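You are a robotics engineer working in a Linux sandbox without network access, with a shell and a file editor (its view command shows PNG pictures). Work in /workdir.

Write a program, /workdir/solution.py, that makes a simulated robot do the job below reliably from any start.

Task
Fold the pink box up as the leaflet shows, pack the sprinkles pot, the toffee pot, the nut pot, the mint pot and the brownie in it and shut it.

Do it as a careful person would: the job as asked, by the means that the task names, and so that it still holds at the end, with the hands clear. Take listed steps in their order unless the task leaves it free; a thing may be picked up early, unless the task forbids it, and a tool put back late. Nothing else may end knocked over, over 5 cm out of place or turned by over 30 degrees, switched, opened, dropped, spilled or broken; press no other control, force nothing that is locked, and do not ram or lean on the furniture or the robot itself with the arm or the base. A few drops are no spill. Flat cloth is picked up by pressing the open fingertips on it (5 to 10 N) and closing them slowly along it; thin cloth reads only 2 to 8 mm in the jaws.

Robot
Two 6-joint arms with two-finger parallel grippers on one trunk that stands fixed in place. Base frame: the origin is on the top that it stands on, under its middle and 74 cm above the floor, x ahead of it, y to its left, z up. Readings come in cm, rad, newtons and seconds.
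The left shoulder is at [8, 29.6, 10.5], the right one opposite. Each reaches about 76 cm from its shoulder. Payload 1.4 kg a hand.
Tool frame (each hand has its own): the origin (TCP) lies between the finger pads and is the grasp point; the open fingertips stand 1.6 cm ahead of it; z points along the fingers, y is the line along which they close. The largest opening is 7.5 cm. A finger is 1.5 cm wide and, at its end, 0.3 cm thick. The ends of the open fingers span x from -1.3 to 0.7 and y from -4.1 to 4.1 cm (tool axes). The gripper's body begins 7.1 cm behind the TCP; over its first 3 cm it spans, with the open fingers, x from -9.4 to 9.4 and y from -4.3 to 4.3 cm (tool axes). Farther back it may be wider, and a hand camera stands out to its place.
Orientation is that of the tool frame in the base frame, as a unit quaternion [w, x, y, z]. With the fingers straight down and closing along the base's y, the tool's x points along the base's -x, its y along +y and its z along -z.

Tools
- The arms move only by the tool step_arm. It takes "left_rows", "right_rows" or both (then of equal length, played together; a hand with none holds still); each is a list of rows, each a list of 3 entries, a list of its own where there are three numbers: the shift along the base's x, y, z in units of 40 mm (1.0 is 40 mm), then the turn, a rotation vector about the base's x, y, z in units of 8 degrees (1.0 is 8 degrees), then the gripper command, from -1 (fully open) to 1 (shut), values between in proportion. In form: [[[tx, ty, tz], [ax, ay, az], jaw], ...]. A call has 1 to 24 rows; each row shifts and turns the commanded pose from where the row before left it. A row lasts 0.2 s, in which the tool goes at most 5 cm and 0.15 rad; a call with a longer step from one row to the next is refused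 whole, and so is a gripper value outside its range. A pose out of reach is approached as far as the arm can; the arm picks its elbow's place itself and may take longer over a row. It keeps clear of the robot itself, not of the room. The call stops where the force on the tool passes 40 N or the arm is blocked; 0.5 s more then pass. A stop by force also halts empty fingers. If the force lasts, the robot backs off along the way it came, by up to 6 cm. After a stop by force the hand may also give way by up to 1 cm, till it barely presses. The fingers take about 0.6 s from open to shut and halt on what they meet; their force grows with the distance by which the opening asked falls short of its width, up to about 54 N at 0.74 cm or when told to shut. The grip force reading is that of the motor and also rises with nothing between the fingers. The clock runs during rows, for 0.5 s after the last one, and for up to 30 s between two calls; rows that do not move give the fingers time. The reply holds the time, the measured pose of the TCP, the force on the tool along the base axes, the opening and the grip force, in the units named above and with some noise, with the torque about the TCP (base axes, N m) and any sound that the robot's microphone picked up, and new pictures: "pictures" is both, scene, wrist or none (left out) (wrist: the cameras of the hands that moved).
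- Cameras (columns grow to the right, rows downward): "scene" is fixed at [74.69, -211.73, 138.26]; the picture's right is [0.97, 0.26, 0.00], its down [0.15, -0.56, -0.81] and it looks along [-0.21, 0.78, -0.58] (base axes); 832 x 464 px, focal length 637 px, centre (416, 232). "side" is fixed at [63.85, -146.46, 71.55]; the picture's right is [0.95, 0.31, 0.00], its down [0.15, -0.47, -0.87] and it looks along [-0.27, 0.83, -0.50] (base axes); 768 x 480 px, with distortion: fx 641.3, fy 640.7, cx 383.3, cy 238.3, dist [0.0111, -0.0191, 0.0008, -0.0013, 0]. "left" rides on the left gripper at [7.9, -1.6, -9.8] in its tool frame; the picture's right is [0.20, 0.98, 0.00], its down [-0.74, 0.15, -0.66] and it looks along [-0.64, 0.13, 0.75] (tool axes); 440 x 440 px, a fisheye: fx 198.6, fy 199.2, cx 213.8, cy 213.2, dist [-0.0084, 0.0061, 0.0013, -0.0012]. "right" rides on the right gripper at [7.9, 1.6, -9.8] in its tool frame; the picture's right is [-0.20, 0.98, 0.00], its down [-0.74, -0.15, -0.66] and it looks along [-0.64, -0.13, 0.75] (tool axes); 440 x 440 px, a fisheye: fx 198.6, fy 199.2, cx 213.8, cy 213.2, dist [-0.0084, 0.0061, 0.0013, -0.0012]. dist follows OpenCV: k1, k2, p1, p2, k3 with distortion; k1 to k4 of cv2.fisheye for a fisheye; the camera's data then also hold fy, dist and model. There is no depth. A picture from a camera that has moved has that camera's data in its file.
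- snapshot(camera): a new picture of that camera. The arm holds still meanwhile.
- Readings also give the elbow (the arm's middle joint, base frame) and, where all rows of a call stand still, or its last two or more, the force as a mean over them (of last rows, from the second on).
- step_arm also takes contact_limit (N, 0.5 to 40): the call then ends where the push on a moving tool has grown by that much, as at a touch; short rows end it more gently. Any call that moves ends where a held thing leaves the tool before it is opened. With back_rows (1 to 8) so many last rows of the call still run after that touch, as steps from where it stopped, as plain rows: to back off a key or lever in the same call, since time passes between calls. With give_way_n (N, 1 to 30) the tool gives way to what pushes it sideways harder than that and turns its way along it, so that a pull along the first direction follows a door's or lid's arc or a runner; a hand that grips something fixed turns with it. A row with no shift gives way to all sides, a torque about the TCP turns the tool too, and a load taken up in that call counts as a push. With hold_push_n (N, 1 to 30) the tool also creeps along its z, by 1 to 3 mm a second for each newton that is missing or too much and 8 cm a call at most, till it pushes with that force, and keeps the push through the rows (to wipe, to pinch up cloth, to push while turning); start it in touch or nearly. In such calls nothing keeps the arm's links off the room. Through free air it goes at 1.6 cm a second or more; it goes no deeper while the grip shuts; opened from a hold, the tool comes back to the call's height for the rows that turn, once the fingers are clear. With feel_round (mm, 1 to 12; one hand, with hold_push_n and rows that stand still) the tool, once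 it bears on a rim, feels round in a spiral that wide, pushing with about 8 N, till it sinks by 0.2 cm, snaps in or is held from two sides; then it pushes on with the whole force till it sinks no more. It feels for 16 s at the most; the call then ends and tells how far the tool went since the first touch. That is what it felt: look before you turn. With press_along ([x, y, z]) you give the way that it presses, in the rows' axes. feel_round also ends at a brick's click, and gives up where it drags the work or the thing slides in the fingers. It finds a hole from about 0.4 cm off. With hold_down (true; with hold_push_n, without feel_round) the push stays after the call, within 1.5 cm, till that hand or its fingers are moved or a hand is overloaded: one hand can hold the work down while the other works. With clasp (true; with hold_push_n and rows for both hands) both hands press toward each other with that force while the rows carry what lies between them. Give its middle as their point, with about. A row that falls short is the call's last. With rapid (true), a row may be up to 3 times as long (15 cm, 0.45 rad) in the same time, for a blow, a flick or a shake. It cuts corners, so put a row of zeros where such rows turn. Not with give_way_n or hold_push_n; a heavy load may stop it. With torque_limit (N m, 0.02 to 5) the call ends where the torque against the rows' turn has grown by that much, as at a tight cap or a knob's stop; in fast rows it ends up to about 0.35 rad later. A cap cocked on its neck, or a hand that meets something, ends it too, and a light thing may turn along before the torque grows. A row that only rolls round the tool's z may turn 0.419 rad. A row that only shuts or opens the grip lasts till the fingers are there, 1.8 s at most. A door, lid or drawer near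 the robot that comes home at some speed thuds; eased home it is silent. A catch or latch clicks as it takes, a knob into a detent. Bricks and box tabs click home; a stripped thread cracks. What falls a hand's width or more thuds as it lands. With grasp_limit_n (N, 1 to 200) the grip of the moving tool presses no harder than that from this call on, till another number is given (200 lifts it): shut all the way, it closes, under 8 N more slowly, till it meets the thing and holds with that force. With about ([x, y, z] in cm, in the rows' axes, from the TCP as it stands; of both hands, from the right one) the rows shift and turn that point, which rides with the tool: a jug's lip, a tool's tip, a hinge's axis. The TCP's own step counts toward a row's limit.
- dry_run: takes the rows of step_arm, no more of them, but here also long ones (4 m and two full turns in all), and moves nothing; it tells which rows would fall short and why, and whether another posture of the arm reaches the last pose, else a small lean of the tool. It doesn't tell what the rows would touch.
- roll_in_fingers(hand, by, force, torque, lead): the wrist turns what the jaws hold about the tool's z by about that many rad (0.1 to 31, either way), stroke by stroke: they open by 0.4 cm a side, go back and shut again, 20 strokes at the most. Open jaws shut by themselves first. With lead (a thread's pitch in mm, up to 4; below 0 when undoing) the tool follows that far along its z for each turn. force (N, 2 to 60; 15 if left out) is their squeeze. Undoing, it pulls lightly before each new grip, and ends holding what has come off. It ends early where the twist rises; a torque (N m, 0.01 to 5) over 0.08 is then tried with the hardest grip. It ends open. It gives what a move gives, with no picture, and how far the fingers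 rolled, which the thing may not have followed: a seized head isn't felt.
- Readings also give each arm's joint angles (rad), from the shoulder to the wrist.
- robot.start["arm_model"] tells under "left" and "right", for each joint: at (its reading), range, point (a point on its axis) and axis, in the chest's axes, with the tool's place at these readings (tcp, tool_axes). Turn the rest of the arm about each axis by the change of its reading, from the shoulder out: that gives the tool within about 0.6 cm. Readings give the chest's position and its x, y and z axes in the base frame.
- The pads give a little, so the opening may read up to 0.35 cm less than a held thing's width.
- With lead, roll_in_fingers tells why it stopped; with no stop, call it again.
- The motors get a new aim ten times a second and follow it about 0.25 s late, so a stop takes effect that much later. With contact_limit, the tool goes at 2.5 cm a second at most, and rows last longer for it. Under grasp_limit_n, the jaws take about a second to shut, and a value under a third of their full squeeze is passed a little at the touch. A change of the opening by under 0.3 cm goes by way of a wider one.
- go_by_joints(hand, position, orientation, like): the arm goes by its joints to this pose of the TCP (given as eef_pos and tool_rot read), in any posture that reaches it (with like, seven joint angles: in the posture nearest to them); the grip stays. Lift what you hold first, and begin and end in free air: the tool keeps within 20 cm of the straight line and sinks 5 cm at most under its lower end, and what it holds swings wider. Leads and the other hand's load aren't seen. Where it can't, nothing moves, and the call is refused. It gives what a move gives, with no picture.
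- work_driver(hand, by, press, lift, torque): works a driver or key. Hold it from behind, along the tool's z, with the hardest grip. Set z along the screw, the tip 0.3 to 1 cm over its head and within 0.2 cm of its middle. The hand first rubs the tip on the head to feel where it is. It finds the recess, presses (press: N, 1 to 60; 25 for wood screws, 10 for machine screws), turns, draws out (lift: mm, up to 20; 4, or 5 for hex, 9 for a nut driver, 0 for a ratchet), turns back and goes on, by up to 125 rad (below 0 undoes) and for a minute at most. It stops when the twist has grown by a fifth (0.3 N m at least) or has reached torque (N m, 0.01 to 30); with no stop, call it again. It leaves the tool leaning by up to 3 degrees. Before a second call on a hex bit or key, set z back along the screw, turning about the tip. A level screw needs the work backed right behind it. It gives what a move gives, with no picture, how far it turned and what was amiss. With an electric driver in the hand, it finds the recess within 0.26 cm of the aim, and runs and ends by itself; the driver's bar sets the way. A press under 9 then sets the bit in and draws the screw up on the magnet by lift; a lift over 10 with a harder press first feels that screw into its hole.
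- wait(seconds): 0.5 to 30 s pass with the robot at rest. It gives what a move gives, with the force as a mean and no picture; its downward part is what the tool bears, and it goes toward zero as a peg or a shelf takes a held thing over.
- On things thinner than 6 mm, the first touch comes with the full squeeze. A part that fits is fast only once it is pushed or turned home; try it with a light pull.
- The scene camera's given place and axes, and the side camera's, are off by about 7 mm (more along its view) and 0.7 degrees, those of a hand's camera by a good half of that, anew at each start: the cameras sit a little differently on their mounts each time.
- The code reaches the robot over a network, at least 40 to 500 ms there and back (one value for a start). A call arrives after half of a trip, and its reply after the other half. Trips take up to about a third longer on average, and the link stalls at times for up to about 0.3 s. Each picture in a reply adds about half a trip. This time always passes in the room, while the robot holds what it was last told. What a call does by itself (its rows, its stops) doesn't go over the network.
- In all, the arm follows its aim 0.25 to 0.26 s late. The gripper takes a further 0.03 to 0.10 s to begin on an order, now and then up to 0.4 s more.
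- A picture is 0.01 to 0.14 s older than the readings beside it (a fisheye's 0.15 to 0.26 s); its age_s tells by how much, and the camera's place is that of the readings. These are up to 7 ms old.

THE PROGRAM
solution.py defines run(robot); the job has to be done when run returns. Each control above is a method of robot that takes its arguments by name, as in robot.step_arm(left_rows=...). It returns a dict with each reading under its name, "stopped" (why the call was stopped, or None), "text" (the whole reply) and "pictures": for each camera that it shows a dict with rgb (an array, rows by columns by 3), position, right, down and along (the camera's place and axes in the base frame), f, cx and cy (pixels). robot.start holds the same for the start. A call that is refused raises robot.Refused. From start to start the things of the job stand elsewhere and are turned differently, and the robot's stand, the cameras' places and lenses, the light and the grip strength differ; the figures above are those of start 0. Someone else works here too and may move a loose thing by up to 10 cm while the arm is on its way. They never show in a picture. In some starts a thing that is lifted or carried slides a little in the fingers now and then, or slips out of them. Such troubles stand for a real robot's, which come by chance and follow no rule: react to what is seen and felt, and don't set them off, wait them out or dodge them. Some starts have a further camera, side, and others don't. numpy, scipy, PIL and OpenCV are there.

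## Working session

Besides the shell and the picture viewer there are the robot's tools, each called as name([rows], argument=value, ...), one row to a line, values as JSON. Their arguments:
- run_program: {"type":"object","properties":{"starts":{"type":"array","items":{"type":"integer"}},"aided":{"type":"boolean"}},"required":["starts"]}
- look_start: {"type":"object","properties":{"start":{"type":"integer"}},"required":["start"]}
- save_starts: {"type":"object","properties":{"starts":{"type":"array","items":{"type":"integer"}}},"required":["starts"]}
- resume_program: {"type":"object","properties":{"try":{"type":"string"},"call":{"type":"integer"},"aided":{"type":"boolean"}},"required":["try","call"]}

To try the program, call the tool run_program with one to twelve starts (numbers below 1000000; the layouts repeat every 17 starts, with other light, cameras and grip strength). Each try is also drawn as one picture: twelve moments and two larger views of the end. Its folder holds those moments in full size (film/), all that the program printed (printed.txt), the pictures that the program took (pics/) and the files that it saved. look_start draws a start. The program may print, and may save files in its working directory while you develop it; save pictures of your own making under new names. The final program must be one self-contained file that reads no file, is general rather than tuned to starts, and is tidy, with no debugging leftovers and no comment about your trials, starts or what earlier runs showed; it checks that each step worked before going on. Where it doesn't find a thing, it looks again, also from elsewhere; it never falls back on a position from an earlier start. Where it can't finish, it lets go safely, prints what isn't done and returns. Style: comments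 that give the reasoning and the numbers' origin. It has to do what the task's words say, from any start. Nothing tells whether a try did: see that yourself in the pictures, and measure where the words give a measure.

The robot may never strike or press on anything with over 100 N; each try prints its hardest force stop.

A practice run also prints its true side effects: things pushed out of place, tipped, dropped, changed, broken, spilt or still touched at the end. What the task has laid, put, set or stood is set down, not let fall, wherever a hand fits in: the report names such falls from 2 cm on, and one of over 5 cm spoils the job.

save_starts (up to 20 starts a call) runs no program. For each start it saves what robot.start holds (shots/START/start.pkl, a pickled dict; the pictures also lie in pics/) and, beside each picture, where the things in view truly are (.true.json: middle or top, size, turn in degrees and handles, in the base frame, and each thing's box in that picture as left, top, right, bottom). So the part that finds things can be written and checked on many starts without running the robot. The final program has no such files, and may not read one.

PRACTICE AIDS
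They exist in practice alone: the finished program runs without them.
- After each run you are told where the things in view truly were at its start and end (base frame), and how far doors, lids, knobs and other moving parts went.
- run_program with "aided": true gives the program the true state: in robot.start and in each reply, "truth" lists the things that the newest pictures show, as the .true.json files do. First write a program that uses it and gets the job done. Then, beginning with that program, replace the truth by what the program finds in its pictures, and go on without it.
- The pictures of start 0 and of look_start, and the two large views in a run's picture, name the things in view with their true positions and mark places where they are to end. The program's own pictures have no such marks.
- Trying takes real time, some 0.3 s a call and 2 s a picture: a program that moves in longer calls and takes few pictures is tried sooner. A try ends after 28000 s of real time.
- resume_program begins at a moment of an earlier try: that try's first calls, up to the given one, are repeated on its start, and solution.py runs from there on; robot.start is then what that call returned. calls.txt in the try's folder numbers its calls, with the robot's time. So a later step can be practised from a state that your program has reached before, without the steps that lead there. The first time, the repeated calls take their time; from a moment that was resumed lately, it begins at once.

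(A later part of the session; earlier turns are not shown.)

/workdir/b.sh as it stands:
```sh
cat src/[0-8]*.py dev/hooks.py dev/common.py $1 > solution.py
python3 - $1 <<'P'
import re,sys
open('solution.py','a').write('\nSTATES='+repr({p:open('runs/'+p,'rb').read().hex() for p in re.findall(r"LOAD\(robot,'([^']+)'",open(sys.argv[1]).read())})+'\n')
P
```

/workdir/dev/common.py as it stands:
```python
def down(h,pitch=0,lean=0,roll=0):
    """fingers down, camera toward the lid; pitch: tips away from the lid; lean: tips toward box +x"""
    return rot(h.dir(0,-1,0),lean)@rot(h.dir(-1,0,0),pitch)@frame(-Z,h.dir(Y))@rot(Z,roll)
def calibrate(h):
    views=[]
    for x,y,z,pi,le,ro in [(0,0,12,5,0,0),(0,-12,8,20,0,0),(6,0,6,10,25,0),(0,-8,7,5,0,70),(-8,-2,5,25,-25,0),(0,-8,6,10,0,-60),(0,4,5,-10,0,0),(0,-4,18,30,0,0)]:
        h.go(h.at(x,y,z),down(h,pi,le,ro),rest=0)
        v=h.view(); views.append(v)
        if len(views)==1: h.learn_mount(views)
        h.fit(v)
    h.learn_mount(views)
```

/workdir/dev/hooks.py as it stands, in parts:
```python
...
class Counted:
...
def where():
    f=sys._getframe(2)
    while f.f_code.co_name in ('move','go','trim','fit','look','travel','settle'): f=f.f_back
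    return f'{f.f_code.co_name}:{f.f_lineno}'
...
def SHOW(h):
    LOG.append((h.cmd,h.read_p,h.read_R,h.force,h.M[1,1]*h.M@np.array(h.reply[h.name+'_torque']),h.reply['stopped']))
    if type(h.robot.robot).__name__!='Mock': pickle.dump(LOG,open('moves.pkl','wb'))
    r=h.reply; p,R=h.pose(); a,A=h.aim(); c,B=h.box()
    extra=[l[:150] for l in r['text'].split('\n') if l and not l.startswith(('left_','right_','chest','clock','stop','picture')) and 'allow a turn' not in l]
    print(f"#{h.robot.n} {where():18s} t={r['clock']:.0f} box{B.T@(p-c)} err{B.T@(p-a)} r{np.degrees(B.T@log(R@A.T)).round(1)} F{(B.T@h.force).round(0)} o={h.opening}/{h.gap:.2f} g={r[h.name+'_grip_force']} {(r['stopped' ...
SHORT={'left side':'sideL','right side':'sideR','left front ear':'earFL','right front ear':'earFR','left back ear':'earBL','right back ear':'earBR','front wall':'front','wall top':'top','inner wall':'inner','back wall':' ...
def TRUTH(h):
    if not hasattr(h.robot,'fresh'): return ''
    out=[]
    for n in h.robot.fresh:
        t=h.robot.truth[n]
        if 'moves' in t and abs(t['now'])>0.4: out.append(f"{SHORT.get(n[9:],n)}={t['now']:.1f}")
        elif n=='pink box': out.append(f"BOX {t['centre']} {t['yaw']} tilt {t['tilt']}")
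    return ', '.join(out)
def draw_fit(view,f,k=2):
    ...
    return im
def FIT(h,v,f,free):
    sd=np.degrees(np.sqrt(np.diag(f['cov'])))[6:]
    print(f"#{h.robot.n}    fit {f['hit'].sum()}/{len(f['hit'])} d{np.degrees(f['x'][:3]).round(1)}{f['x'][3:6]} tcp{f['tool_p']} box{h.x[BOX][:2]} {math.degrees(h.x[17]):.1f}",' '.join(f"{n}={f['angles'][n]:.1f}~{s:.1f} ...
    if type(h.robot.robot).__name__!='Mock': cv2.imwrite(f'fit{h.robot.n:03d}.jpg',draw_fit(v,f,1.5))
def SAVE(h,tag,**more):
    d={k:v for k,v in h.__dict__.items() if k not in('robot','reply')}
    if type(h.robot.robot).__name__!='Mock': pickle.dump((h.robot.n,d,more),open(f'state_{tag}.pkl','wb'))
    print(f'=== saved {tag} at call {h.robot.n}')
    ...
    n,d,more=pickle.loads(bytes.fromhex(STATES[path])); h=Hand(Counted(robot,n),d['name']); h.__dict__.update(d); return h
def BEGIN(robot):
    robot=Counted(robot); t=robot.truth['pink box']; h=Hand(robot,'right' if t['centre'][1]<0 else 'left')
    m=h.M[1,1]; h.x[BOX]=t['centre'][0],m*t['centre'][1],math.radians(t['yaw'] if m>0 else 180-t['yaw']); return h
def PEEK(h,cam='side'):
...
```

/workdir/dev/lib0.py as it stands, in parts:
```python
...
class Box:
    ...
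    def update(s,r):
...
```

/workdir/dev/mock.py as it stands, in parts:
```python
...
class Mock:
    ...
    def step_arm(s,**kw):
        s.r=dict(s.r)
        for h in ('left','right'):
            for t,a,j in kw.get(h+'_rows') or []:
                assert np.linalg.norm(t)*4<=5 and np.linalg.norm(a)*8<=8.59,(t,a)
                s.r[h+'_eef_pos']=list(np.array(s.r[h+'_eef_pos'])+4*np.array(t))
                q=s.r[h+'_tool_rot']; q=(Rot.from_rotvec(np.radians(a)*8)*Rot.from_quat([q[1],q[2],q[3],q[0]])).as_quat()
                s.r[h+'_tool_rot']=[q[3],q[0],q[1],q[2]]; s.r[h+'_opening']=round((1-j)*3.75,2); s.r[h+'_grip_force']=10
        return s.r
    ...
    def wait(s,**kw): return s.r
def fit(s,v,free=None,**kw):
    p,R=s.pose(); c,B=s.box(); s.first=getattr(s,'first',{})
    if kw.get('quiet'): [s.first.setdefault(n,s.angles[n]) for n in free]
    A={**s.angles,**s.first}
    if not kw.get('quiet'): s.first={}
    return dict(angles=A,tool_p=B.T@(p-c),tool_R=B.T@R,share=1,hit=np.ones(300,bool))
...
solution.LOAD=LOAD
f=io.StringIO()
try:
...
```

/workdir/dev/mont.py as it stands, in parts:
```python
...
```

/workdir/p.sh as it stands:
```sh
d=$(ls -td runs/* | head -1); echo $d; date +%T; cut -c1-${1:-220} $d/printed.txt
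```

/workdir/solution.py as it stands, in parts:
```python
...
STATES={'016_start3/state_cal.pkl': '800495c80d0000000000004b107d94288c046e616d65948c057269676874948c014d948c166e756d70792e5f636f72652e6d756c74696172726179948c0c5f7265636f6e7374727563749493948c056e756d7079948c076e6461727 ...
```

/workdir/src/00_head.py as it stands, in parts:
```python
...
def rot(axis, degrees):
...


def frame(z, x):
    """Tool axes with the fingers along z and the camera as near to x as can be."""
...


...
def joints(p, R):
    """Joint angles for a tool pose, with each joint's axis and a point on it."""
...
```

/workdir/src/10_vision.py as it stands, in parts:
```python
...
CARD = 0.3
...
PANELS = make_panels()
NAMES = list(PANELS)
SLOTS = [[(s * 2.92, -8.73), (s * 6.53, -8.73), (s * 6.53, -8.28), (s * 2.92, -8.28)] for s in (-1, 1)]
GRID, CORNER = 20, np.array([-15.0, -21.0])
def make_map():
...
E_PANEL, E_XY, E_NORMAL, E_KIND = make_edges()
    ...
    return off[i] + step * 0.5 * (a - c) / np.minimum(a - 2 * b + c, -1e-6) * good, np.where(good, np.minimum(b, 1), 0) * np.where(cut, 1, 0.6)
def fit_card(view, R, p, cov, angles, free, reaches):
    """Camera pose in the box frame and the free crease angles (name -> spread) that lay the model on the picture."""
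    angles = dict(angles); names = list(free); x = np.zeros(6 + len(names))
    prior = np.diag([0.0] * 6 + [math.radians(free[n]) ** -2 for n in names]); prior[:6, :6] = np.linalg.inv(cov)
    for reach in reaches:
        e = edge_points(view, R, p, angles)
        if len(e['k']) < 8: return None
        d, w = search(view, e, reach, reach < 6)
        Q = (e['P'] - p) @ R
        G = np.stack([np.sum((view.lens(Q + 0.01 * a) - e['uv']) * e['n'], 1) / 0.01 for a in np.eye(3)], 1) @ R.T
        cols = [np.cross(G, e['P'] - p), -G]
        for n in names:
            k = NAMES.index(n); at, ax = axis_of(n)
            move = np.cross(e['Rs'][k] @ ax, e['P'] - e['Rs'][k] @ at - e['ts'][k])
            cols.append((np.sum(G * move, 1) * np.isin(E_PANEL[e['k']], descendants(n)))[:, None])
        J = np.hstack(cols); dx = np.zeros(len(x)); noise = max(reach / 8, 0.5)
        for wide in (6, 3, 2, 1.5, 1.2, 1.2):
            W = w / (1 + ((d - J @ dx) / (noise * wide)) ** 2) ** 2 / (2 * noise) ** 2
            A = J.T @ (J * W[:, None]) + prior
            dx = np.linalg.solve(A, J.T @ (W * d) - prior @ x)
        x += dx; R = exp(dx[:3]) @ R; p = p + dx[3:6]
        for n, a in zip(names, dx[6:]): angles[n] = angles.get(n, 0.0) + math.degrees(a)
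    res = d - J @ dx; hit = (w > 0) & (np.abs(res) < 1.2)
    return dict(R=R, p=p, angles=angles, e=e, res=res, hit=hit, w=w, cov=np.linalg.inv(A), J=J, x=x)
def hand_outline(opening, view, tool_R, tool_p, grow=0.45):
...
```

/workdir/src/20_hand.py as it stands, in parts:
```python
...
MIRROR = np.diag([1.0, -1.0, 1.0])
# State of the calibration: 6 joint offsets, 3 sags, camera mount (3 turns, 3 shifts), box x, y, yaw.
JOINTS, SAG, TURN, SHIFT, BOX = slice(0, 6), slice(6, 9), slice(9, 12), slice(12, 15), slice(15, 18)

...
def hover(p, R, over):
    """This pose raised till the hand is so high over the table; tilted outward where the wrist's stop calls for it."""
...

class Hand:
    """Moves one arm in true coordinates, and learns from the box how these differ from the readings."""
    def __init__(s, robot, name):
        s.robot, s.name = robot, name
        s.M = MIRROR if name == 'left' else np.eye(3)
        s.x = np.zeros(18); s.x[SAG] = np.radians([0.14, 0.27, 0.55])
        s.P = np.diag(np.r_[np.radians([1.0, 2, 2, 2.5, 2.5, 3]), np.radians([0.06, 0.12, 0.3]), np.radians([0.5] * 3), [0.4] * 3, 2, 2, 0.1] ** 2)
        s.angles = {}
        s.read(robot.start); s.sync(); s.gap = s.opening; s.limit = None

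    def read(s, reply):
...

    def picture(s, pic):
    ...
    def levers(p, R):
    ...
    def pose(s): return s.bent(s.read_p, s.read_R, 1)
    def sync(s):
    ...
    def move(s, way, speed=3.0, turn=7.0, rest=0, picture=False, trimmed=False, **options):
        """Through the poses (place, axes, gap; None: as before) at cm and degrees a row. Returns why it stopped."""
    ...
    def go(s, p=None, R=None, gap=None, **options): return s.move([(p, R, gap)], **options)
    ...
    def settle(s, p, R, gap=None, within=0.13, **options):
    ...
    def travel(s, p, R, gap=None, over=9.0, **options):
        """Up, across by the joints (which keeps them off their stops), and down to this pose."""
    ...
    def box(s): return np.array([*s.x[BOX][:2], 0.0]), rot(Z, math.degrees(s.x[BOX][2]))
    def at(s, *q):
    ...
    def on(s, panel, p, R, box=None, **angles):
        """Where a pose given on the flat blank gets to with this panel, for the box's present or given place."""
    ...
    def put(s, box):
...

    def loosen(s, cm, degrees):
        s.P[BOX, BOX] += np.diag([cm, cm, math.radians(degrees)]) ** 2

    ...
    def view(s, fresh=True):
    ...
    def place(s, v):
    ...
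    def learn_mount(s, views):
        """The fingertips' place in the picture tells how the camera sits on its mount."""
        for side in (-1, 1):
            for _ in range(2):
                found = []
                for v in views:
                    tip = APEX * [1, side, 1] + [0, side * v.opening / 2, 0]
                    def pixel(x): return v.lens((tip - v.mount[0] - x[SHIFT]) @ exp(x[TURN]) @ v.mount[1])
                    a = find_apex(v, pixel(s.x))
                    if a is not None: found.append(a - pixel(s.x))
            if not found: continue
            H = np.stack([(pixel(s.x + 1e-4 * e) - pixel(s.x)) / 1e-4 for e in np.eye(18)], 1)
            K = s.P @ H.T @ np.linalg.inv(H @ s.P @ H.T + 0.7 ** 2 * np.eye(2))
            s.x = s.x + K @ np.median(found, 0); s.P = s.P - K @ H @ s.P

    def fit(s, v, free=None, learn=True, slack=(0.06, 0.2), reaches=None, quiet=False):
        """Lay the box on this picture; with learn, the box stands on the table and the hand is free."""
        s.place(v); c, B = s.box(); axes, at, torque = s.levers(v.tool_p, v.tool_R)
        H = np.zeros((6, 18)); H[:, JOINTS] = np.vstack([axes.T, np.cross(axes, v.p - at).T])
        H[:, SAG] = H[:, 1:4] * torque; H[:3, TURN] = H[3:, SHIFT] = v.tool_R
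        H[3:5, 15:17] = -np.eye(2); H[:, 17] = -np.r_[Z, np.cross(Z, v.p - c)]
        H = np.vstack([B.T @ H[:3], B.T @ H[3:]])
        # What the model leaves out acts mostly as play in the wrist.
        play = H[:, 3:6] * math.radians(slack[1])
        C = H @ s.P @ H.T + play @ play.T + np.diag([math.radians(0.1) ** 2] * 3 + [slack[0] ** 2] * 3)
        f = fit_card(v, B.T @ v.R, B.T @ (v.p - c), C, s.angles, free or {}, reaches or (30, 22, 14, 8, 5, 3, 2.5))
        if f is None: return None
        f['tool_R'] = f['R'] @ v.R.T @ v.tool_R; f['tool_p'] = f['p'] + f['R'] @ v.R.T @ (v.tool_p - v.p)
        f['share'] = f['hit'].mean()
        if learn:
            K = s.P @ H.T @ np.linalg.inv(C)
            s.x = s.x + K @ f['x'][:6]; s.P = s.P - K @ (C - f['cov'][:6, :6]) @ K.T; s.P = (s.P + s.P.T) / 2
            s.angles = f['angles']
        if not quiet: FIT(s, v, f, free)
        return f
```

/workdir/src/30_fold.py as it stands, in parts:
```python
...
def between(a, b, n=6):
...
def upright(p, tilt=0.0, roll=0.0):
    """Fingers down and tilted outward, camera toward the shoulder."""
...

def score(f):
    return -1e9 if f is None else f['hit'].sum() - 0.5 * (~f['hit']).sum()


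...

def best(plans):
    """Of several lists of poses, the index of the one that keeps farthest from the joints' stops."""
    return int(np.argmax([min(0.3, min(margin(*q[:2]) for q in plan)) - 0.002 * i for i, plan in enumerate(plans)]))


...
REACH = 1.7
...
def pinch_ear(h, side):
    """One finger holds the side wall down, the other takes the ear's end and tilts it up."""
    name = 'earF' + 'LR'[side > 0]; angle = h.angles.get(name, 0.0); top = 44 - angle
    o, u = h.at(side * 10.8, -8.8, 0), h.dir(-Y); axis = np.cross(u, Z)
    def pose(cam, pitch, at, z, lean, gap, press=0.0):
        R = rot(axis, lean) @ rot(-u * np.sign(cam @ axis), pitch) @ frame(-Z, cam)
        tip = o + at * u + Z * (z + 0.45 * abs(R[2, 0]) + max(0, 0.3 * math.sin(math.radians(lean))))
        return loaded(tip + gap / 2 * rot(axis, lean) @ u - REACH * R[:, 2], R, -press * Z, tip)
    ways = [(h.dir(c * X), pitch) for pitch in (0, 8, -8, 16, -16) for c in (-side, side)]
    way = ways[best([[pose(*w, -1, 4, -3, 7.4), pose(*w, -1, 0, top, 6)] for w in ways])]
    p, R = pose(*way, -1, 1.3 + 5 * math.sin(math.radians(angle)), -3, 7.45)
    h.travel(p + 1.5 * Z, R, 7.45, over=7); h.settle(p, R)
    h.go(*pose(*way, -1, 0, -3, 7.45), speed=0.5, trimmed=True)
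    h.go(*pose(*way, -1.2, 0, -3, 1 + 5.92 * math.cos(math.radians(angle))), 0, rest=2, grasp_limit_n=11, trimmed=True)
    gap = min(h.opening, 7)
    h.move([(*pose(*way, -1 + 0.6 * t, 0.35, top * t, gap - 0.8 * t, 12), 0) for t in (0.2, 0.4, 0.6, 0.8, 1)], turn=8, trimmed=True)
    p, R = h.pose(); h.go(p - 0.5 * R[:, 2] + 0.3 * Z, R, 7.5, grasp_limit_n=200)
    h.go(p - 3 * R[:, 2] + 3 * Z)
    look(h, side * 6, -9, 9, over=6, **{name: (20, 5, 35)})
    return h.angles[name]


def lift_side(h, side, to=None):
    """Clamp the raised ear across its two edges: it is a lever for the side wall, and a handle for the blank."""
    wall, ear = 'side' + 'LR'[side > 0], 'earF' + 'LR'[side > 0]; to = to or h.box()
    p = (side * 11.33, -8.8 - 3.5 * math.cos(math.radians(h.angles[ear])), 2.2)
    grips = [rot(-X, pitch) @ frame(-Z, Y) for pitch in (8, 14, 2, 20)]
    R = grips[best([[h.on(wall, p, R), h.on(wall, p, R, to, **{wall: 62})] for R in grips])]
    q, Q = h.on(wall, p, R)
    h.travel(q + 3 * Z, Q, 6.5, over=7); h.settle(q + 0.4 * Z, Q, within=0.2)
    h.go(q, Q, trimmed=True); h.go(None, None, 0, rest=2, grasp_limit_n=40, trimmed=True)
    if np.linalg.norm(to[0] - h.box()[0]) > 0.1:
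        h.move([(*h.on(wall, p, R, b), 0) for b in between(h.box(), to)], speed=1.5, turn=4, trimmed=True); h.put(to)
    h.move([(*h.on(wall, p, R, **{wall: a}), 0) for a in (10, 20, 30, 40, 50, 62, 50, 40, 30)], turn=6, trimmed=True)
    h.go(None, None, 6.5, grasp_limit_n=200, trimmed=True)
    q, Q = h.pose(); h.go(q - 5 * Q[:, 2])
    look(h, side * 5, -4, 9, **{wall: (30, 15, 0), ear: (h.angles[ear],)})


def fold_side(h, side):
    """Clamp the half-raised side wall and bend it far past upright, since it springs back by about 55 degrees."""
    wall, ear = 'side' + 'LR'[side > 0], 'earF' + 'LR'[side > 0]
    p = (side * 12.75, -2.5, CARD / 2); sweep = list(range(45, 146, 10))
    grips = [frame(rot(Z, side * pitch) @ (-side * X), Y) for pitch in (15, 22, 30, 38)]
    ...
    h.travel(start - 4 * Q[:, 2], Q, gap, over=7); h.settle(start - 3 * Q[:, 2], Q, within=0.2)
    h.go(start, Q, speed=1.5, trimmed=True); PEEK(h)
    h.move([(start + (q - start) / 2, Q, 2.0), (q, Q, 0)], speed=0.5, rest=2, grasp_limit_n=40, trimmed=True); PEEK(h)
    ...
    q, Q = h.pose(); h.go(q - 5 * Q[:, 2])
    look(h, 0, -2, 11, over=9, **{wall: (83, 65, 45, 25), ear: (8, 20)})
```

resume_program(try="016_start3", call=16, aided=true)

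```text
start 3: the program ran to its end; ended at 178 s after 89 calls; force stops 0; side effects: none; picture: runs/032_start3/film.png
truly, at the start (base frame, cm): pink box middle [28.0, -39.6, 0.2], turned 65.0 degrees; sprinkles pot middle [63.9, -45.2, 1.4], turned -133.0 degrees; pink box inside top [27.8, -39.6, 0.3], turned 65.0 degrees; toffee pot middle [25.9, -4.9, 1.4], turned -165.0 degrees; nut pot middle [50.9, -29.2, 1.4], turned 129.0 degrees; mint pot middle [53.1, -51.7, 1.4], turned 152.0 degrees; brownie middle [54.9, -60.0, 1.2], turned -46.0 degrees; pink box left side middle [23.2, -49.8, 0.2], turned to 0.0 degrees (shut 90.0, open 0.0); pink box left back ear middle [12.6, -44.8, 0.2], turned to 0.0 degrees (shut 90.0, open 0.0); black shaft seal middle [28.3, 15.6, 0.7], turned -43.0 degrees; pink box left front ear middle [33.8, -54.8, 0.2], turned to -0.0 degrees (shut 90.0, open 0.0); pink box back wall middle [17.4, -34.6, 0.2], turned to -0.0 degrees (shut 90.0, open 0.0); pink box left lid wing middle [2.6, -39.0, 0.2], turned to 0.0 degrees (shut 90.0, open 0.0); pink box front wall middle [38.6, -44.6, 0.2], turned to -0.0 degrees (shut 90.0, open 0.0); pink box lid middle [7.2, -29.9, 0.2], turned to 0.0 degrees (shut 90.0, open 0.0); pink box wall top middle [41.2, -45.9, 0.2], turned to -0.0 degrees (shut 90.0, open 0.0)
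truly, at the end (base frame, cm): pink box middle [25.3, -40.5, 0.2], turned 68.0 degrees; sprinkles pot middle [63.9, -45.2, 1.4], turned -133.0 degrees; pink box inside top [25.1, -40.5, 0.3], turned 68.0 degrees; toffee pot middle [25.9, -4.9, 1.4], turned -165.0 degrees; nut pot middle [50.9, -29.2, 1.4], turned 129.0 degrees; mint pot middle [53.1, -51.7, 1.4], turned 152.0 degrees; brownie middle [54.9, -60.0, 1.2], turned -46.0 degrees; pink box left side middle [21.9, -49.2, 2.6], turned to 74.9 degrees (shut 90.0, open 0.0); pink box right side middle [28.7, -31.9, 2.6], turned to 75.3 degrees (shut 90.0, open 0.0); pink box front wall middle [36.2, -44.8, 0.2], turned to 0.0 degrees (shut 90.0, open 0.0); pink box left front ear middle [32.7, -53.6, 2.6], turned to -2.7 degrees (shut 90.0, open 0.0); pink box right front ear middle [39.7, -36.1, 2.6], turned to -2.6 degrees (shut 90.0, open 0.0); pink box wall top middle [38.9, -45.9, 0.2], turned to 0.2 degrees (shut 90.0, open 0.0); pink box back wall middle [14.4, -36.2, 0.2], turned to -0.0 degrees (shut 90.0, open 0.0); pink box left back ear middle [11.0, -45.0, 2.6], turned to -1.1 degrees (shut 90.0, open 0.0); pink box right back ear middle [17.9, -27.5, 2.6], turned to -1.1 degrees (shut 90.0, open 0.0)
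truly, parts that move: pink box left side turns from 90 (shut) to 0 (open) degrees: 0 at the start, -0.1 to 142.5 on the way, 74.9 at the end; pink box left back ear turns from 90 (shut) to 0 (open) degrees: 0 at the start, -10.6 to 0 on the way, -1.1 at the end; pink box left front ear turns from 90 (shut) to 0 (open) degrees: -0 at the start, -10.7 to 46.4 on the way, -2.7 at the end; pink box back wall turns from 90 (shut) to 0 (open) degrees: -0 at the start, -0.4 to 0.1 on the way, -0 at the end; pink box left lid wing turns from 90 (shut) to 0 (open) degrees: 0 at the start, 0 to 0 on the way, 0 at the end; pink box front wall turns from 90 (shut) to 0 (open) degrees: -0 at the start, -0 to 0.7 on the way, 0 at the end; pink box lid turns from 90 (shut) to 0 (open) degrees: 0 at the start, 0 to 0 on the way, 0 at the end; pink box wall top turns from 90 (shut) to 0 (open) degrees: -0 at the start, -0 to 0.2 on the way, 0.2 at the end
7] F[-2.  4. 16.] o=0.24/0.00 g=33.1  
#88 fold_side:626      t=150 box[-9.37 -2.76  4.25] err[-0.25 -0.08  0.19] r[-0.2  0.4 -0.8] F[-0.  0.  1.] o=3.03/3.00 g=0.5  
#89 fold_side:627      t=151 box[-10.09  -1.21   8.78] err[-0.42 -0.34 -0.09] r[-0.6  0.8 -1. ] F[ 1. -1. -1.] o=3.02/3.00 g=0.1  
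#90 fold_side:628      t=153 box[ 0.07 -2.07 11.08] err[ 0.07 -0.05  0.08] r[-0.5 -0.1  0.8] F[ 0.  1. -1.] o=7.52/7.50 g=0.2  
#91    fit 270/308 d[ 0.2 -0.1  2.1][0.79 1.05 0.04] tcp[ 1.2  -1.04 11.09] box[ 25.32 -40.68] 67.5 sideL=6.1~0.8 earFL=20.1~8.0 | T: BOX [24.5, -41.3, 0.2] 67.0 tilt 0, sideL=75.5, sideR=24.7, earFR=15.1, earFL=-2.8, earBL=-1.1
#92 fold_side:621      t=158 box[14.31 -1.33  6.04] err[-0.12  0.15  0.4 ] r[ 0.2  0.2 -0.2] F[ 0. -0.  1.] o=4.0/4.00 g=0.1  
#93 fold_side:621      t=159 box[13.66 -1.36  5.08] err[-0.09  0.38  0.12] r[ 0.4  0.  -0.6] F[ 3. -1. -0.] o=4.0/4.00 g=0.0  
#94 fold_side:621      t=160 box[13.8  -1.81  4.89] err[-0.03  0.31  0.06] r[ 0.1 -0.3 -0.7] F[-2.  2.  0.] o=4.0/4.00 g=0.0  
#95 fold_side:622      t=161 box[11.76 -2.29  3.03] err[-0.03  0.6   0.25] r[ 1.   0.1 -0.5] F[7. 1. 6.] o=4.01/4.00 g=0.0  
#96    peek BOX [24.5, -41.3, 0.2] 67.0 tilt 0, sideR=24.7, earFR=15.1, inner=1.3, sideL=75.5
#97 fold_side:623      t=164 box[11.1  -2.61  3.41] err[-0.55  0.28  0.48] r[0.6 1.8 0.1] F[3. 0. 2.] o=0.25/0.00 g=35.1  
#98    peek BOX [24.4, -42.1, 0.2] 67.0 tilt 0, sideR=41.9, earFR=15.1, inner=1.2, sideL=75.2
#99 fold_side:624      t=170 box[ 5.44 -3.27  3.11] err[ 0.07 -0.38  0.73] r[-0.4 -1.7 -1.1] F[ 0. -2.  7.] o=0.35/0.00 g=35.0  
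#100    peek BOX [25.4, -41.0, 0.2] 66.0 tilt 0, sideR=142.3, earFR=-10.1, earBR=-10.1, sideL=75.0, inner=1.3, earFL=-2.7
#101 fold_side:625      t=173 box[ 9.78 -2.44  4.69] err[0.68 0.46 0.57] r[ 0.8 -2.6  1. ] F[ 1.  5. 19.] o=0.22/0.00 g=29.9  
#102 fold_side:626      t=174 box[ 9.19 -2.73  4.26] err[0.08 0.2  0.14] r[ 0.4 -0.5  0.2] F[0. 1. 1.] o=3.06/3.00 g=0.2  
#103 fold_side:627      t=175 box[ 9.84 -1.88  9.02] err[ 0.28 -0.43 -0.06] r[-0.7 -0.8  0.6] F[-1. -1. -1.] o=3.06/3.00 g=0.0  
#104 fold_side:628      t=177 box[-0.22 -2.05 11.17] err[-0.22 -0.03  0.17] r[-0.4  0.5 -0.7] F[-0. -3.  1.] o=7.5/7.50 g=0.0  
#105    fit 175/302 d[ 0.1  0.  -1.4][-1.14  0.37  0.  ] tcp[-1.58 -1.6  11.16] box[ 26.21 -39.63] 68.9 sideR=84.0~0.9 earFR=22.5~4.1 | T: BOX [25.3, -40.5, 0.2] 68.0 tilt 0, sideL=74.9, sideR=75.3, earFL=-2.7, earFR=-2.6, earBL=-1.1, earBR=-1.1
=== saved b at call 105
```

```bash
cd /workdir && sh p.sh 200 | grep -E "fit|peek|saved" | cut -c1-260; ls runs/032_start3 runs/032_start3/pics | head -70
```

```text
#28    fit 257/271 d[ 0.1 -0.1  0.6][-0.05 -0.86 -0.01] tcp[-5.86 -9.94  9.07] box[ 28.08 -38.7 ] 64.5 earFL=20.2~1.2 | T: BOX [27.2, -39.2, 0.2] 64.0 tilt 0, earFL=19.2
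#41    fit 237/303 d[ 0.2  0.1 -0.7][ 0.32 -0.49 -0.01] tcp[-4.92 -4.26  8.96] box[ 27.68 -39.61] 66.7 sideL=27.1~1.4 earFL=18.6~1.3 | T: BOX [26.9, -40.2, 0.2] 67.0 tilt 0, sideL=25.8, earFL=17.7, si
#53    fit 276/285 d[ 0.1  0.1 -2.2][ 0.52 -2.02  0.07] tcp[  5.96 -11.13   9.12] box[ 25.75 -39.37] 68.9 earFR=12.9~1.4 | T: BOX [25.0, -39.9, 0.2] 69.0 tilt 0, earFR=13.6, earFL=17.7, sideL=25.6
#65    fit 276/296 d[ 0.1  0.2 -1.1][ 0.16 -0.52  0.05] tcp[ 5.83 -9.6   9.16] box[ 25.27 -39.38] 70.0 earFR=18.3~2.0 | T: BOX [24.5, -39.8, 0.2] 70.0 tilt 0, earFR=18.7, earFL=17.7, sideL=25.6
#77    fit 250/290 d[0.1 0.  0.4][ 0.12 -0.42  0.03] tcp[ 5.23 -4.23  9.14] box[ 24.79 -39.37] 69.6 sideR=27.4~3.0 earFR=16.0~1.9 | T: BOX [24.1, -39.9, 0.2] 69.0 tilt 0, sideR=25.3, earFR=14.6, sideL
=== saved a at call 77
#82    peek BOX [24.1, -39.9, 0.2] 69.0 tilt 0, sideL=25.3, earFL=17.7, sideR=25.3
#84    peek BOX [24.4, -39.2, 0.2] 69.0 tilt 0, sideL=41.7, earFL=17.7, sideR=25.1
#86    peek BOX [24.8, -40.4, 0.2] 70.0 tilt 0, sideL=142.5, earFL=-10.7, earBL=-10.6, sideR=24.8, inner=1.3, earFR=15.0
#91    fit 270/308 d[ 0.2 -0.1  2.1][0.79 1.05 0.04] tcp[ 1.2  -1.04 11.09] box[ 25.32 -40.68] 67.5 sideL=6.1~0.8 earFL=20.1~8.0 | T: BOX [24.5, -41.3, 0.2] 67.0 tilt 0, sideL=75.5, sideR=24.7, earFR=
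#96    peek BOX [24.5, -41.3, 0.2] 67.0 tilt 0, sideR=24.7, earFR=15.1, inner=1.3, sideL=75.5
#98    peek BOX [24.4, -42.1, 0.2] 67.0 tilt 0, sideR=41.9, earFR=15.1, inner=1.2, sideL=75.2
#100    peek BOX [25.4, -41.0, 0.2] 66.0 tilt 0, sideR=142.3, earFR=-10.1, earBR=-10.1, sideL=75.0, inner=1.3, earFL=-2.7
#105    fit 175/302 d[ 0.1  0.  -1.4][-1.14  0.37  0.  ] tcp[-1.58 -1.6  11.16] box[ 26.21 -39.63] 68.9 sideR=84.0~0.9 earFR=22.5~4.1 | T: BOX [25.3, -40.5, 0.2] 68.0 tilt 0, sideL=74.9, sideR=75.3, e
=== saved b at call 105
runs/032_start3:
calls.txt
film
film.png
fit028.jpg
fit041.jpg
fit053.jpg
fit065.jpg
fit077.jpg
fit091.jpg
fit105.jpg
moves.pkl
pics
printed.txt
solution.py
state_a.pkl
state_b.pkl

runs/032_start3/pics:
022_right.json
022_right.png
038_right.json
038_right.png
054_right.json
054_right.png
069_right.json
069_right.png
085_right.json
085_right.png
099_right.json
099_right.png
105_side.json
105_side.png
107_side.json
107_side.png
110_side.json
110_side.png
115_right.json
115_right.png
121_side.json
121_side.png
124_side.json
124_side.png
126_side.json
126_side.png
132_right.json
132_right.png
```

View /workdir/runs/032_start3/film.png

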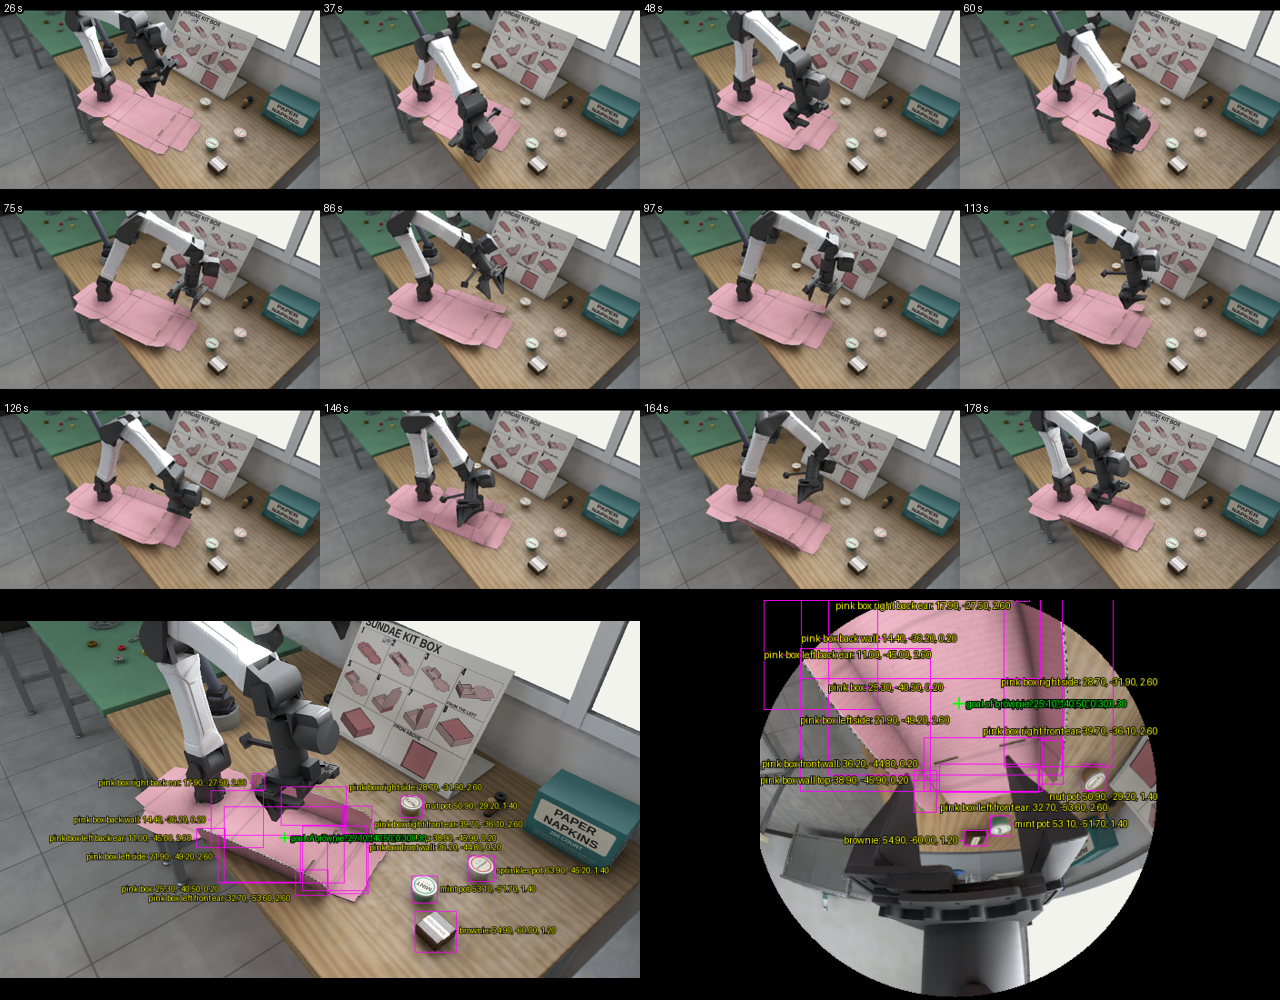

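```bash
cd /workdir && python3 dev/mont.py m.png 2 1 runs/032_start3/fit091.jpg runs/032_start3/fit105.jpg
```

```text
(no output)
```

View /workdir/m.png

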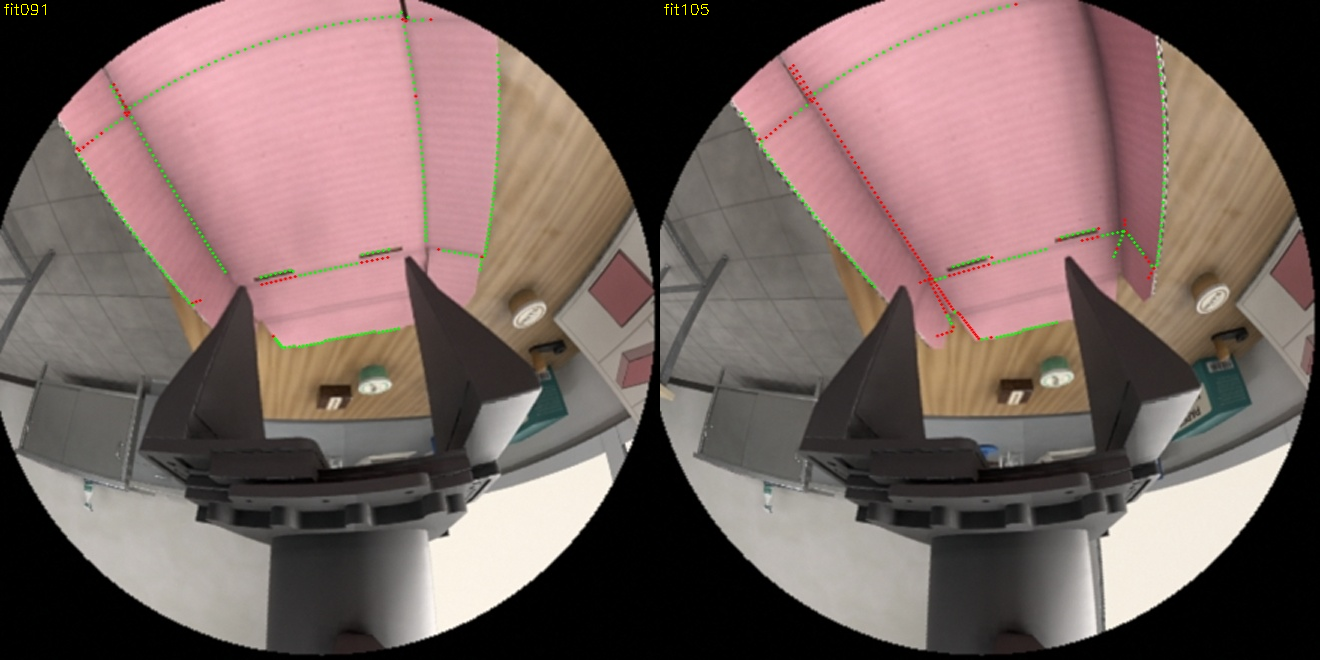

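```bash
cd /workdir && python3 - <<'E'
import re
p='src/10_vision.py'; s=open(p).read()
s=s.replace('''def fit_card(view, R, p, cov, angles, free, reaches):
    """Camera pose in the box frame and the free crease angles (name -> spread) that lay the model on the picture."""
    angles = dict(angles); names = list(free); x = np.zeros(6 + len(names))
    prior = np.diag([0.0] * 6 + [math.radians(free[n]) ** -2 for n in names]); prior[:6, :6] = np.linalg.inv(cov)
''','''def fit_card(view, R, p, cov, angles, reaches):
    """Camera pose in the box frame and crease angles that lay the model on the picture; cov is their spread beforehand."""
    angles = dict(angles); names = CREASES; x = np.zeros(6 + len(names)); prior = np.linalg.inv(cov)
''')
s=s.replace("NAMES = list(PANELS)\n","NAMES = list(PANELS)\nCREASES = NAMES[1:]\n")
s=s.replace('''    return dict(R=R, p=p, angles=angles, e=e, res=res, hit=hit, w=w, cov=np.linalg.inv(A), J=J, x=x)''','''    # An outline against the table nearly always shows; a crease or an edge against other card often does not.
    plain = (E_KIND[e['k']] == 0) & (e['behind'] < 0)
    score = np.where(plain, np.where(hit, 1.0, -1.0), np.where(hit, 0.6, -0.25)).sum()
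    return dict(R=R, p=p, angles=angles, e=e, res=res, hit=hit, plain=plain, score=score, cov=np.linalg.inv(A), x=x)''')
open(p,'w').write(s)
p='src/20_hand.py'; s=open(p).read()
s=s.replace('''box x, y, yaw.
JOINTS, SAG, TURN, SHIFT, BOX = slice(0, 6), slice(6, 9), slice(9, 12), slice(12, 15), slice(15, 18)''','''box x, y, yaw, its creases.
JOINTS, SAG, TURN, SHIFT, BOX, FOLDS = slice(0, 6), slice(6, 9), slice(9, 12), slice(12, 15), slice(15, 18), slice(18, None)
STATE = 18 + len(CREASES)''')
s=s.replace("s.x = np.zeros(18)","s.x = np.zeros(STATE)").replace("[0.4] * 3, 2, 2, 0.1] ** 2)\n        s.angles = {}\n","[0.4] * 3, 2, 2, 0.1, [0.002] * len(CREASES)] ** 2)\n")
s=s.replace("for e in np.eye(18)]","for e in np.eye(STATE)]")
s=s.replace('''    def loosen(s, cm, degrees):''','''    @property
    def angles(s): return dict(zip(CREASES, np.degrees(s.x[FOLDS])))

    def expect(s, spread=8.0, **angles):
        """These creases have been bent to about these angles."""
        for name, a in angles.items():
            i = 18 + CREASES.index(name); s.x[i] = math.radians(a)
            s.P[i, :] = s.P[:, i] = 0; s.P[i, i] = math.radians(spread) ** 2

    def hear(s, other):
        """Take over what the other hand knows of the box; in the mirrored world left and right change places."""
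        s.x[BOX] = other.x[BOX] * [1, -1, -1] + [0, 0, math.pi]
        s.P[BOX, :] = s.P[:, BOX] = 0; s.loosen(1.5, 2.5)
        s.expect(1.5, **{mirrored(n): a for n, a in other.angles.items()})

    def loosen(s, cm, degrees):''')
s=s.replace('''class Hand:''','''def mirrored(name):
    return name[:-1] + {'L': 'R', 'R': 'L'}.get(name[-1], name[-1])


class Hand:''')
i=s.index("    def fit(s, v")
s=s[:i]+'''    def fit(s, v):
        """Lay the box on this picture, and learn from it. The box stands on the table and the hand is free."""
        s.place(v); c, B = s.box(); axes, at, torque = s.levers(v.tool_p, v.tool_R)
        H = np.zeros((6, STATE)); H[:, JOINTS] = np.vstack([axes.T, np.cross(axes, v.p - at).T])
        H[:, SAG] = H[:, 1:4] * torque; H[:3, TURN] = H[3:, SHIFT] = v.tool_R
        H[3:5, 15:17] = -np.eye(2); H[:, 17] = -np.r_[Z, np.cross(Z, v.p - c)]
        H = np.vstack([B.T @ H[:3], B.T @ H[3:], np.eye(STATE)[FOLDS]])
        # What the model leaves out acts mostly as play in the wrist.
        play = H[:, 3:6] * math.radians(0.2)
        C = H @ s.P @ H.T + play @ play.T + np.diag([math.radians(0.1) ** 2] * 3 + [0.06 ** 2] * 3 + [math.radians(0.2) ** 2] * len(CREASES))
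        f = fit_card(v, B.T @ v.R, B.T @ (v.p - c), C, s.angles, (30, 22, 14, 8, 5, 3, 2.5))
        if f is None: return None
        K = s.P @ H.T @ np.linalg.inv(C)
        s.x = s.x + K @ f['x']; s.P = s.P - K @ (C - f['cov']) @ K.T; s.P = (s.P + s.P.T) / 2
        return f

    def study(s, views, moved=(1.0, 2.0), **unsure):
        """Fit the views after something has moved. unsure: crease -> angles that it may have, the likeliest first."""
        s.loosen(*moved); x, P = s.x.copy(), s.P.copy()
        def attempt(guess):
            s.x, s.P = x.copy(), P.copy(); s.expect(**guess)
            fits = [s.fit(v) for v in views]
            return sum(f['score'] for f in fits if f), guess, s.x, s.P, fits
        top = attempt({name: guesses[0] for name, guesses in unsure.items()})
        for name, guesses in unsure.items():
            for a in guesses[1:]:
                other = attempt({**top[1], name: a})
                if other[0] > top[0] + 4: top = other
        _, _, s.x, s.P, fits = top
        FIT(s, views, fits, unsure)
        return fits
'''
open(p,'w').write(s)
p='src/30_fold.py'; s=open(p).read()
i=s.index("def score(f)"); j=s.index("def best(")
s=s[:i]+'''def glance(h, x, y, z, roll=0.0, over=8.0):
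    """A picture with the fingers over this point of the box."""
    p = h.at(x, y, z); h.travel(*hover(p, upright(p, 0 if roll else 12, roll), 0), 7.5, over=over, grasp_limit_n=200)
    return h.view()


def look(h, y, z=11.0, moved=(1.0, 2.0), **unsure):
    """Look at the box from its left and from its right: one view alone leaves a wall's angle open."""
    p, R = h.pose(); first = math.copysign(70, joints(p, R)[0][5])
    return h.study([glance(h, 0, y, z, roll) for roll in (first, -first)], moved, **unsure)


'''+s[j:]
s=s.replace("angle = h.angles.get(name, 0.0)","angle = h.angles[name]")
s=s.replace("look(h, side * 6, -9, 9, over=6, **{name: (20, 5, 35)})","h.study([glance(h, side * 6, -9, 9, over=6)], **{name: (20, 5, 35)})")
s=s.replace("look(h, side * 5, -4, 9, **{wall: (30, 15, 0), ear: (h.angles[ear],)})","look(h, -4, 9, **{wall: (26, 10), ear: (h.angles[ear],)})")
s=s.replace("look(h, 0, -2, 11, over=9, **{wall: (83, 65, 45, 25), ear: (8, 20)})","look(h, -2, **{wall: (76, 50, 25), ear: (-2, 15)})")
s=s.replace("; PEEK(h)","")
s+='''

def carry(h, to):
    """Slide the box to another place by one of its side walls."""
    plans = []
    for side in (-1, 1):
        wall = 'side' + 'LR'[side > 0]
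        for y in (0, -5, 5):
            for pitch in (10, 25, -5, -20, 40):
                for cam in (Y, -Y):
                    p, R = (side * 12.9, y, CARD / 2), frame(rot(Z, side * pitch) @ (-side * X), cam)
                    plans.append([h.on(wall, p, R, b) for b in [h.box()] + between(h.box(), to)])
    (q, Q), *way = plans[best(plans)]
    h.travel(q - 3.5 * Q[:, 2], Q, 3.5); h.go(q, Q, speed=1.5)
    h.go(None, None, 0, rest=2, grasp_limit_n=40)
    h.move([(*w, 0) for w in way], speed=1.5, turn=4, rest=1); h.put(to)
    h.go(None, None, 3, grasp_limit_n=200)
    q, Q = h.pose(); h.go(q - 5 * Q[:, 2])


# ---------------------------------------------------------------- the second hand
def hold_down(g, h, x, y, force=14):
    """The other hand presses on this point of the card, so that the box stays where it is."""
    g.hear(h); p = g.at(-x, y, 9)
    g.study([glance(g, -x, y, 9, roll) for roll in (50, -50, 0)], (0, 0))
    tip = g.at(-x, y, CARD)
    ways = [[(tip - REACH * R[:, 2], R)] for R in (upright(tip, tilt) for tilt in range(0, 41, 5))]
    (p, R), = ways[best(ways)]
    g.travel(p + 2 * Z, R, 0); g.go(p + 0.5 * Z, R, speed=1)
    g.move([], rest=20, hold_push_n=force, hold_down=True, press_along=[0, 0, -1]); SHOW(g)


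def let_go(g):
    g.sync(); p, R = g.pose()
    g.go(*hover(p, R, 10))


# ---------------------------------------------------------------- ears
EARS = place(51, -1, 45)


def fold_ear(h, side, end):
    """Clamp the ear from above and turn it far past square."""
    ear = 'ear' + 'FB'[end > 0] + 'LR'[side > 0]
    p = (side * 13.2, end * 12.6, CARD / 2); sweep = np.linspace(h.angles[ear], 148, 12)
    grips = [frame(rot(Z, pitch) @ (-side * X), cam) for pitch in (0, 12, -12, 24, -24) for cam in (Y, -Y)]
    R = grips[best([[h.on(ear, p, R, **{ear: a}) for a in sweep] for R in grips])]
    q, Q = h.on(ear, p, R)
    h.travel(q - 3.5 * Q[:, 2], Q, 3.5); h.settle(q, Q, speed=1.5, within=0.25)
    h.go(None, None, 0, rest=2, grasp_limit_n=25, trimmed=True); PEEK(h)
    h.move([(*h.on(ear, p, R, **{ear: a}), 0) for a in sweep], trimmed=True); PEEK(h)
    h.move([(*h.on(ear, p, R, **{ear: a}), 0) for a in (135, 120, 105, 92)], trimmed=True)
    h.go(None, None, 2.5, grasp_limit_n=200, trimmed=True)
    q, Q = h.pose(); h.go(q - 5 * Q[:, 2])
    look(h, end * 6 - 2, **{ear: (85, 60, 30, 0), 'side' + ear[-1]: (h.angles['side' + ear[-1]],)})
'''
open(p,'w').write(s)
p='dev/hooks.py'; s=open(p).read()
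i=s.index("def FIT("); j=s.index("def SAVE")
s=s[:i]+'''def FIT(h,views,fits,free):
    sd=dict(zip(CREASES,np.degrees(np.sqrt(np.diag(h.P)[FOLDS])))); A=h.angles
    print(f"#{h.robot.n}    fit {h.name[0]}",' '.join(f"{f['hit'][f['plain']].sum()}/{f['plain'].sum()}+{f['hit'][~f['plain']].sum()}/{(~f['plain']).sum()}" if f else 'none' for f in fits),f"box{h.x[BOX][:2].round(1)} {math.degrees(h.x[17]):.1f}",' '.join(f"{n}={A[n]:.0f}~{sd[n]:.1f}" for n in free),'| T:',TRUTH(h))
    if type(h.robot.robot).__name__!='Mock': cv2.imwrite(f'fit{h.robot.n:03d}.jpg',np.hstack([draw_fit(v,f,1.4) for v,f in zip(views,fits)]))
def SAVE(tag,*hands,**more):
    d=[{k:v for k,v in h.__dict__.items() if k not in('robot','reply')} for h in hands]; robot=hands[0].robot
    if type(robot.robot).__name__!='Mock': pickle.dump((robot.n,d,more),open(f'state_{tag}.pkl','wb'))
    print(f'=== saved {tag} at call {robot.n}')
def LOAD(robot,path):
    n,d,more=pickle.loads(bytes.fromhex(STATES[path])); robot=Counted(robot,n)
    if isinstance(d,dict): d=[d]
    hands=[Hand(robot,d[0]['name']),Hand(robot,'left' if d[0]['name']=='right' else 'right')]
    for h,e in zip(hands,d):
        if 'angles' in e:
            h.x[:18]=e.pop('x'); h.P[:18,:18]=e.pop('P'); h.expect(0.1,**e.pop('angles'))
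        h.__dict__.update(e)
    return hands
'''+s[s.index("def BEGIN"):]
s=s.replace("'look','travel','settle')","'look','travel','settle','glance')")
s=s.replace('''print(f"#{h.robot.n} {where():18s}''','''print(f"#{h.robot.n}{h.name[0]} {where():15s}''')
s=s.replace("return ', '.join(out)","return ' '.join(sorted(out))")
s=s.replace('''out.append(f"BOX {t['centre']} {t['yaw']} tilt {t['tilt']}")''','''out.append(f"BOX{t['centre']} {t['yaw']:.0f} tilt{t['tilt']}".replace(', ',','))''')
s=s.replace("{t['now']:.1f}","{t['now']:.0f}").replace("abs(t['now'])>0.4","abs(t['now'])>1.4")
open(p,'w').write(s)
p='dev/common.py'; s=open(p).read()
s=s.replace("h.fit(v)","h.study([v],(0,0))")
open(p,'w').write(s)
p='dev/mock.py'; s=open(p).read()
i=s.index("def fit(s"); j=s.index("f=io.StringIO")
s=s[:i]+'''def study(s,views,moved=None,**unsure):
    s.expect(**{n:g[0] for n,g in unsure.items()}); return [dict(hit=np.ones(300,bool),plain=np.ones(300,bool),score=300) for v in views]
solution.Hand.study=study; solution.Hand.learn_mount=lambda s,v:None
L0=solution.LOAD
def LOAD(robot,path):
    hands=L0(robot,path); r=robot.r
    for h in hands:
        r[h.name+'_eef_pos']=list(h.M@h.cmd[0]); q=Rot.from_matrix(h.M@h.cmd[1]@h.M).as_quat(); r[h.name+'_tool_rot']=[q[3],*q[:3]]
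    return hands
solution.LOAD=LOAD
'''+s[j:]
s=s.replace("round((1-j)*3.75,2)","max(0.25,round((1-j)*3.75,2))")
open(p,'w').write(s)
E
cat > dev/e8.py <<'E'
def run(robot):
    h,g=LOAD(robot,'032_start3/state_b.pkl')
    h.expect(0.5,earFL=-2,earFR=-2)
    look(h,-2,sideL=(76,50,25),sideR=(76,50,25))
    carry(h,EARS); look(h,-2,moved=(1.5,3),sideL=(76,),sideR=(76,))
    SAVE('a',h,g)
    hold_down(g,h,0,24); PEEK(h)
    look(h,-2)
    SAVE('b',h,g)
    for side,end in ((-1,-1),(1,-1),(1,1),(-1,1)): fold_ear(h,side,end)
    let_go(g)
    SAVE('c',h,g)
E
sh b.sh dev/e8.py && python3 dev/mock.py 3
```

```text
   !! margin -0.19 row 12 of 13 fold_ear:704 [-0.76  0.94  0.73  1.72  1.35 -0.02]
   !! margin -0.12 row 0 of 3 fold_ear:704 [-0.75  0.91  0.82  1.66  1.35 -0.02]
   !! margin -0.0 row 0 of 3 fold_ear:705 [-0.74  0.88  0.97  1.54  1.35 -0.01]
   !! margin -0.2 row 22 of 23 fold_ear:706 [-0.45 -0.03  2.2   0.79  1.54 -2.26]
   !! margin -0.06 row 0 of 10 fold_ear:707 [-0.43  0.01  2.15  0.82  1.56 -2.12]
   !! margin -0.4 row 33 of 35 fold_ear:704 [-0.05  0.93  0.52  1.88  1.78 -2.46]
   !! margin -0.41 row 2 of 3 fold_ear:704 [-0.06  0.81  1.04  1.49  1.78 -2.47]
   !! margin -0.41 row 0 of 3 fold_ear:705 [-0.06  0.81  1.04  1.49  1.78 -2.47]
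   !! margin -0.41 row 0 of 23 fold_ear:706 [-0.06  0.81  1.04  1.49  1.78 -2.47]
   !! margin 0.0 row 0 of 10 fold_ear:707 [-0.07  0.87  0.94  1.54  1.79  0.02]
   !! margin 0.01 row 0 of 1 fold_ear:708 [-0.06  0.86  0.96  1.52  1.78 -0.83]
   !! margin -0.28 row 1 of 2 fold_ear:709 [-0.04  0.97  0.56  1.82  1.78 -0.81]
   !! margin -0.05 row 0 of 6 fold_ear:710 [-0.04  0.79  0.86  1.59  1.8  -0.81]
   !! margin -0.17 row 2 of 3 fold_ear:704 [ 0.16 -1.3   2.83  1.21  1.8  -2.23]
   !! margin -0.17 row 0 of 3 fold_ear:705 [ 0.16 -1.3   2.83  1.21  1.8  -2.23]
   !! margin -0.17 row 0 of 23 fold_ear:706 [ 0.16 -1.3   2.83  1.21  1.8  -2.23]
mock done
```

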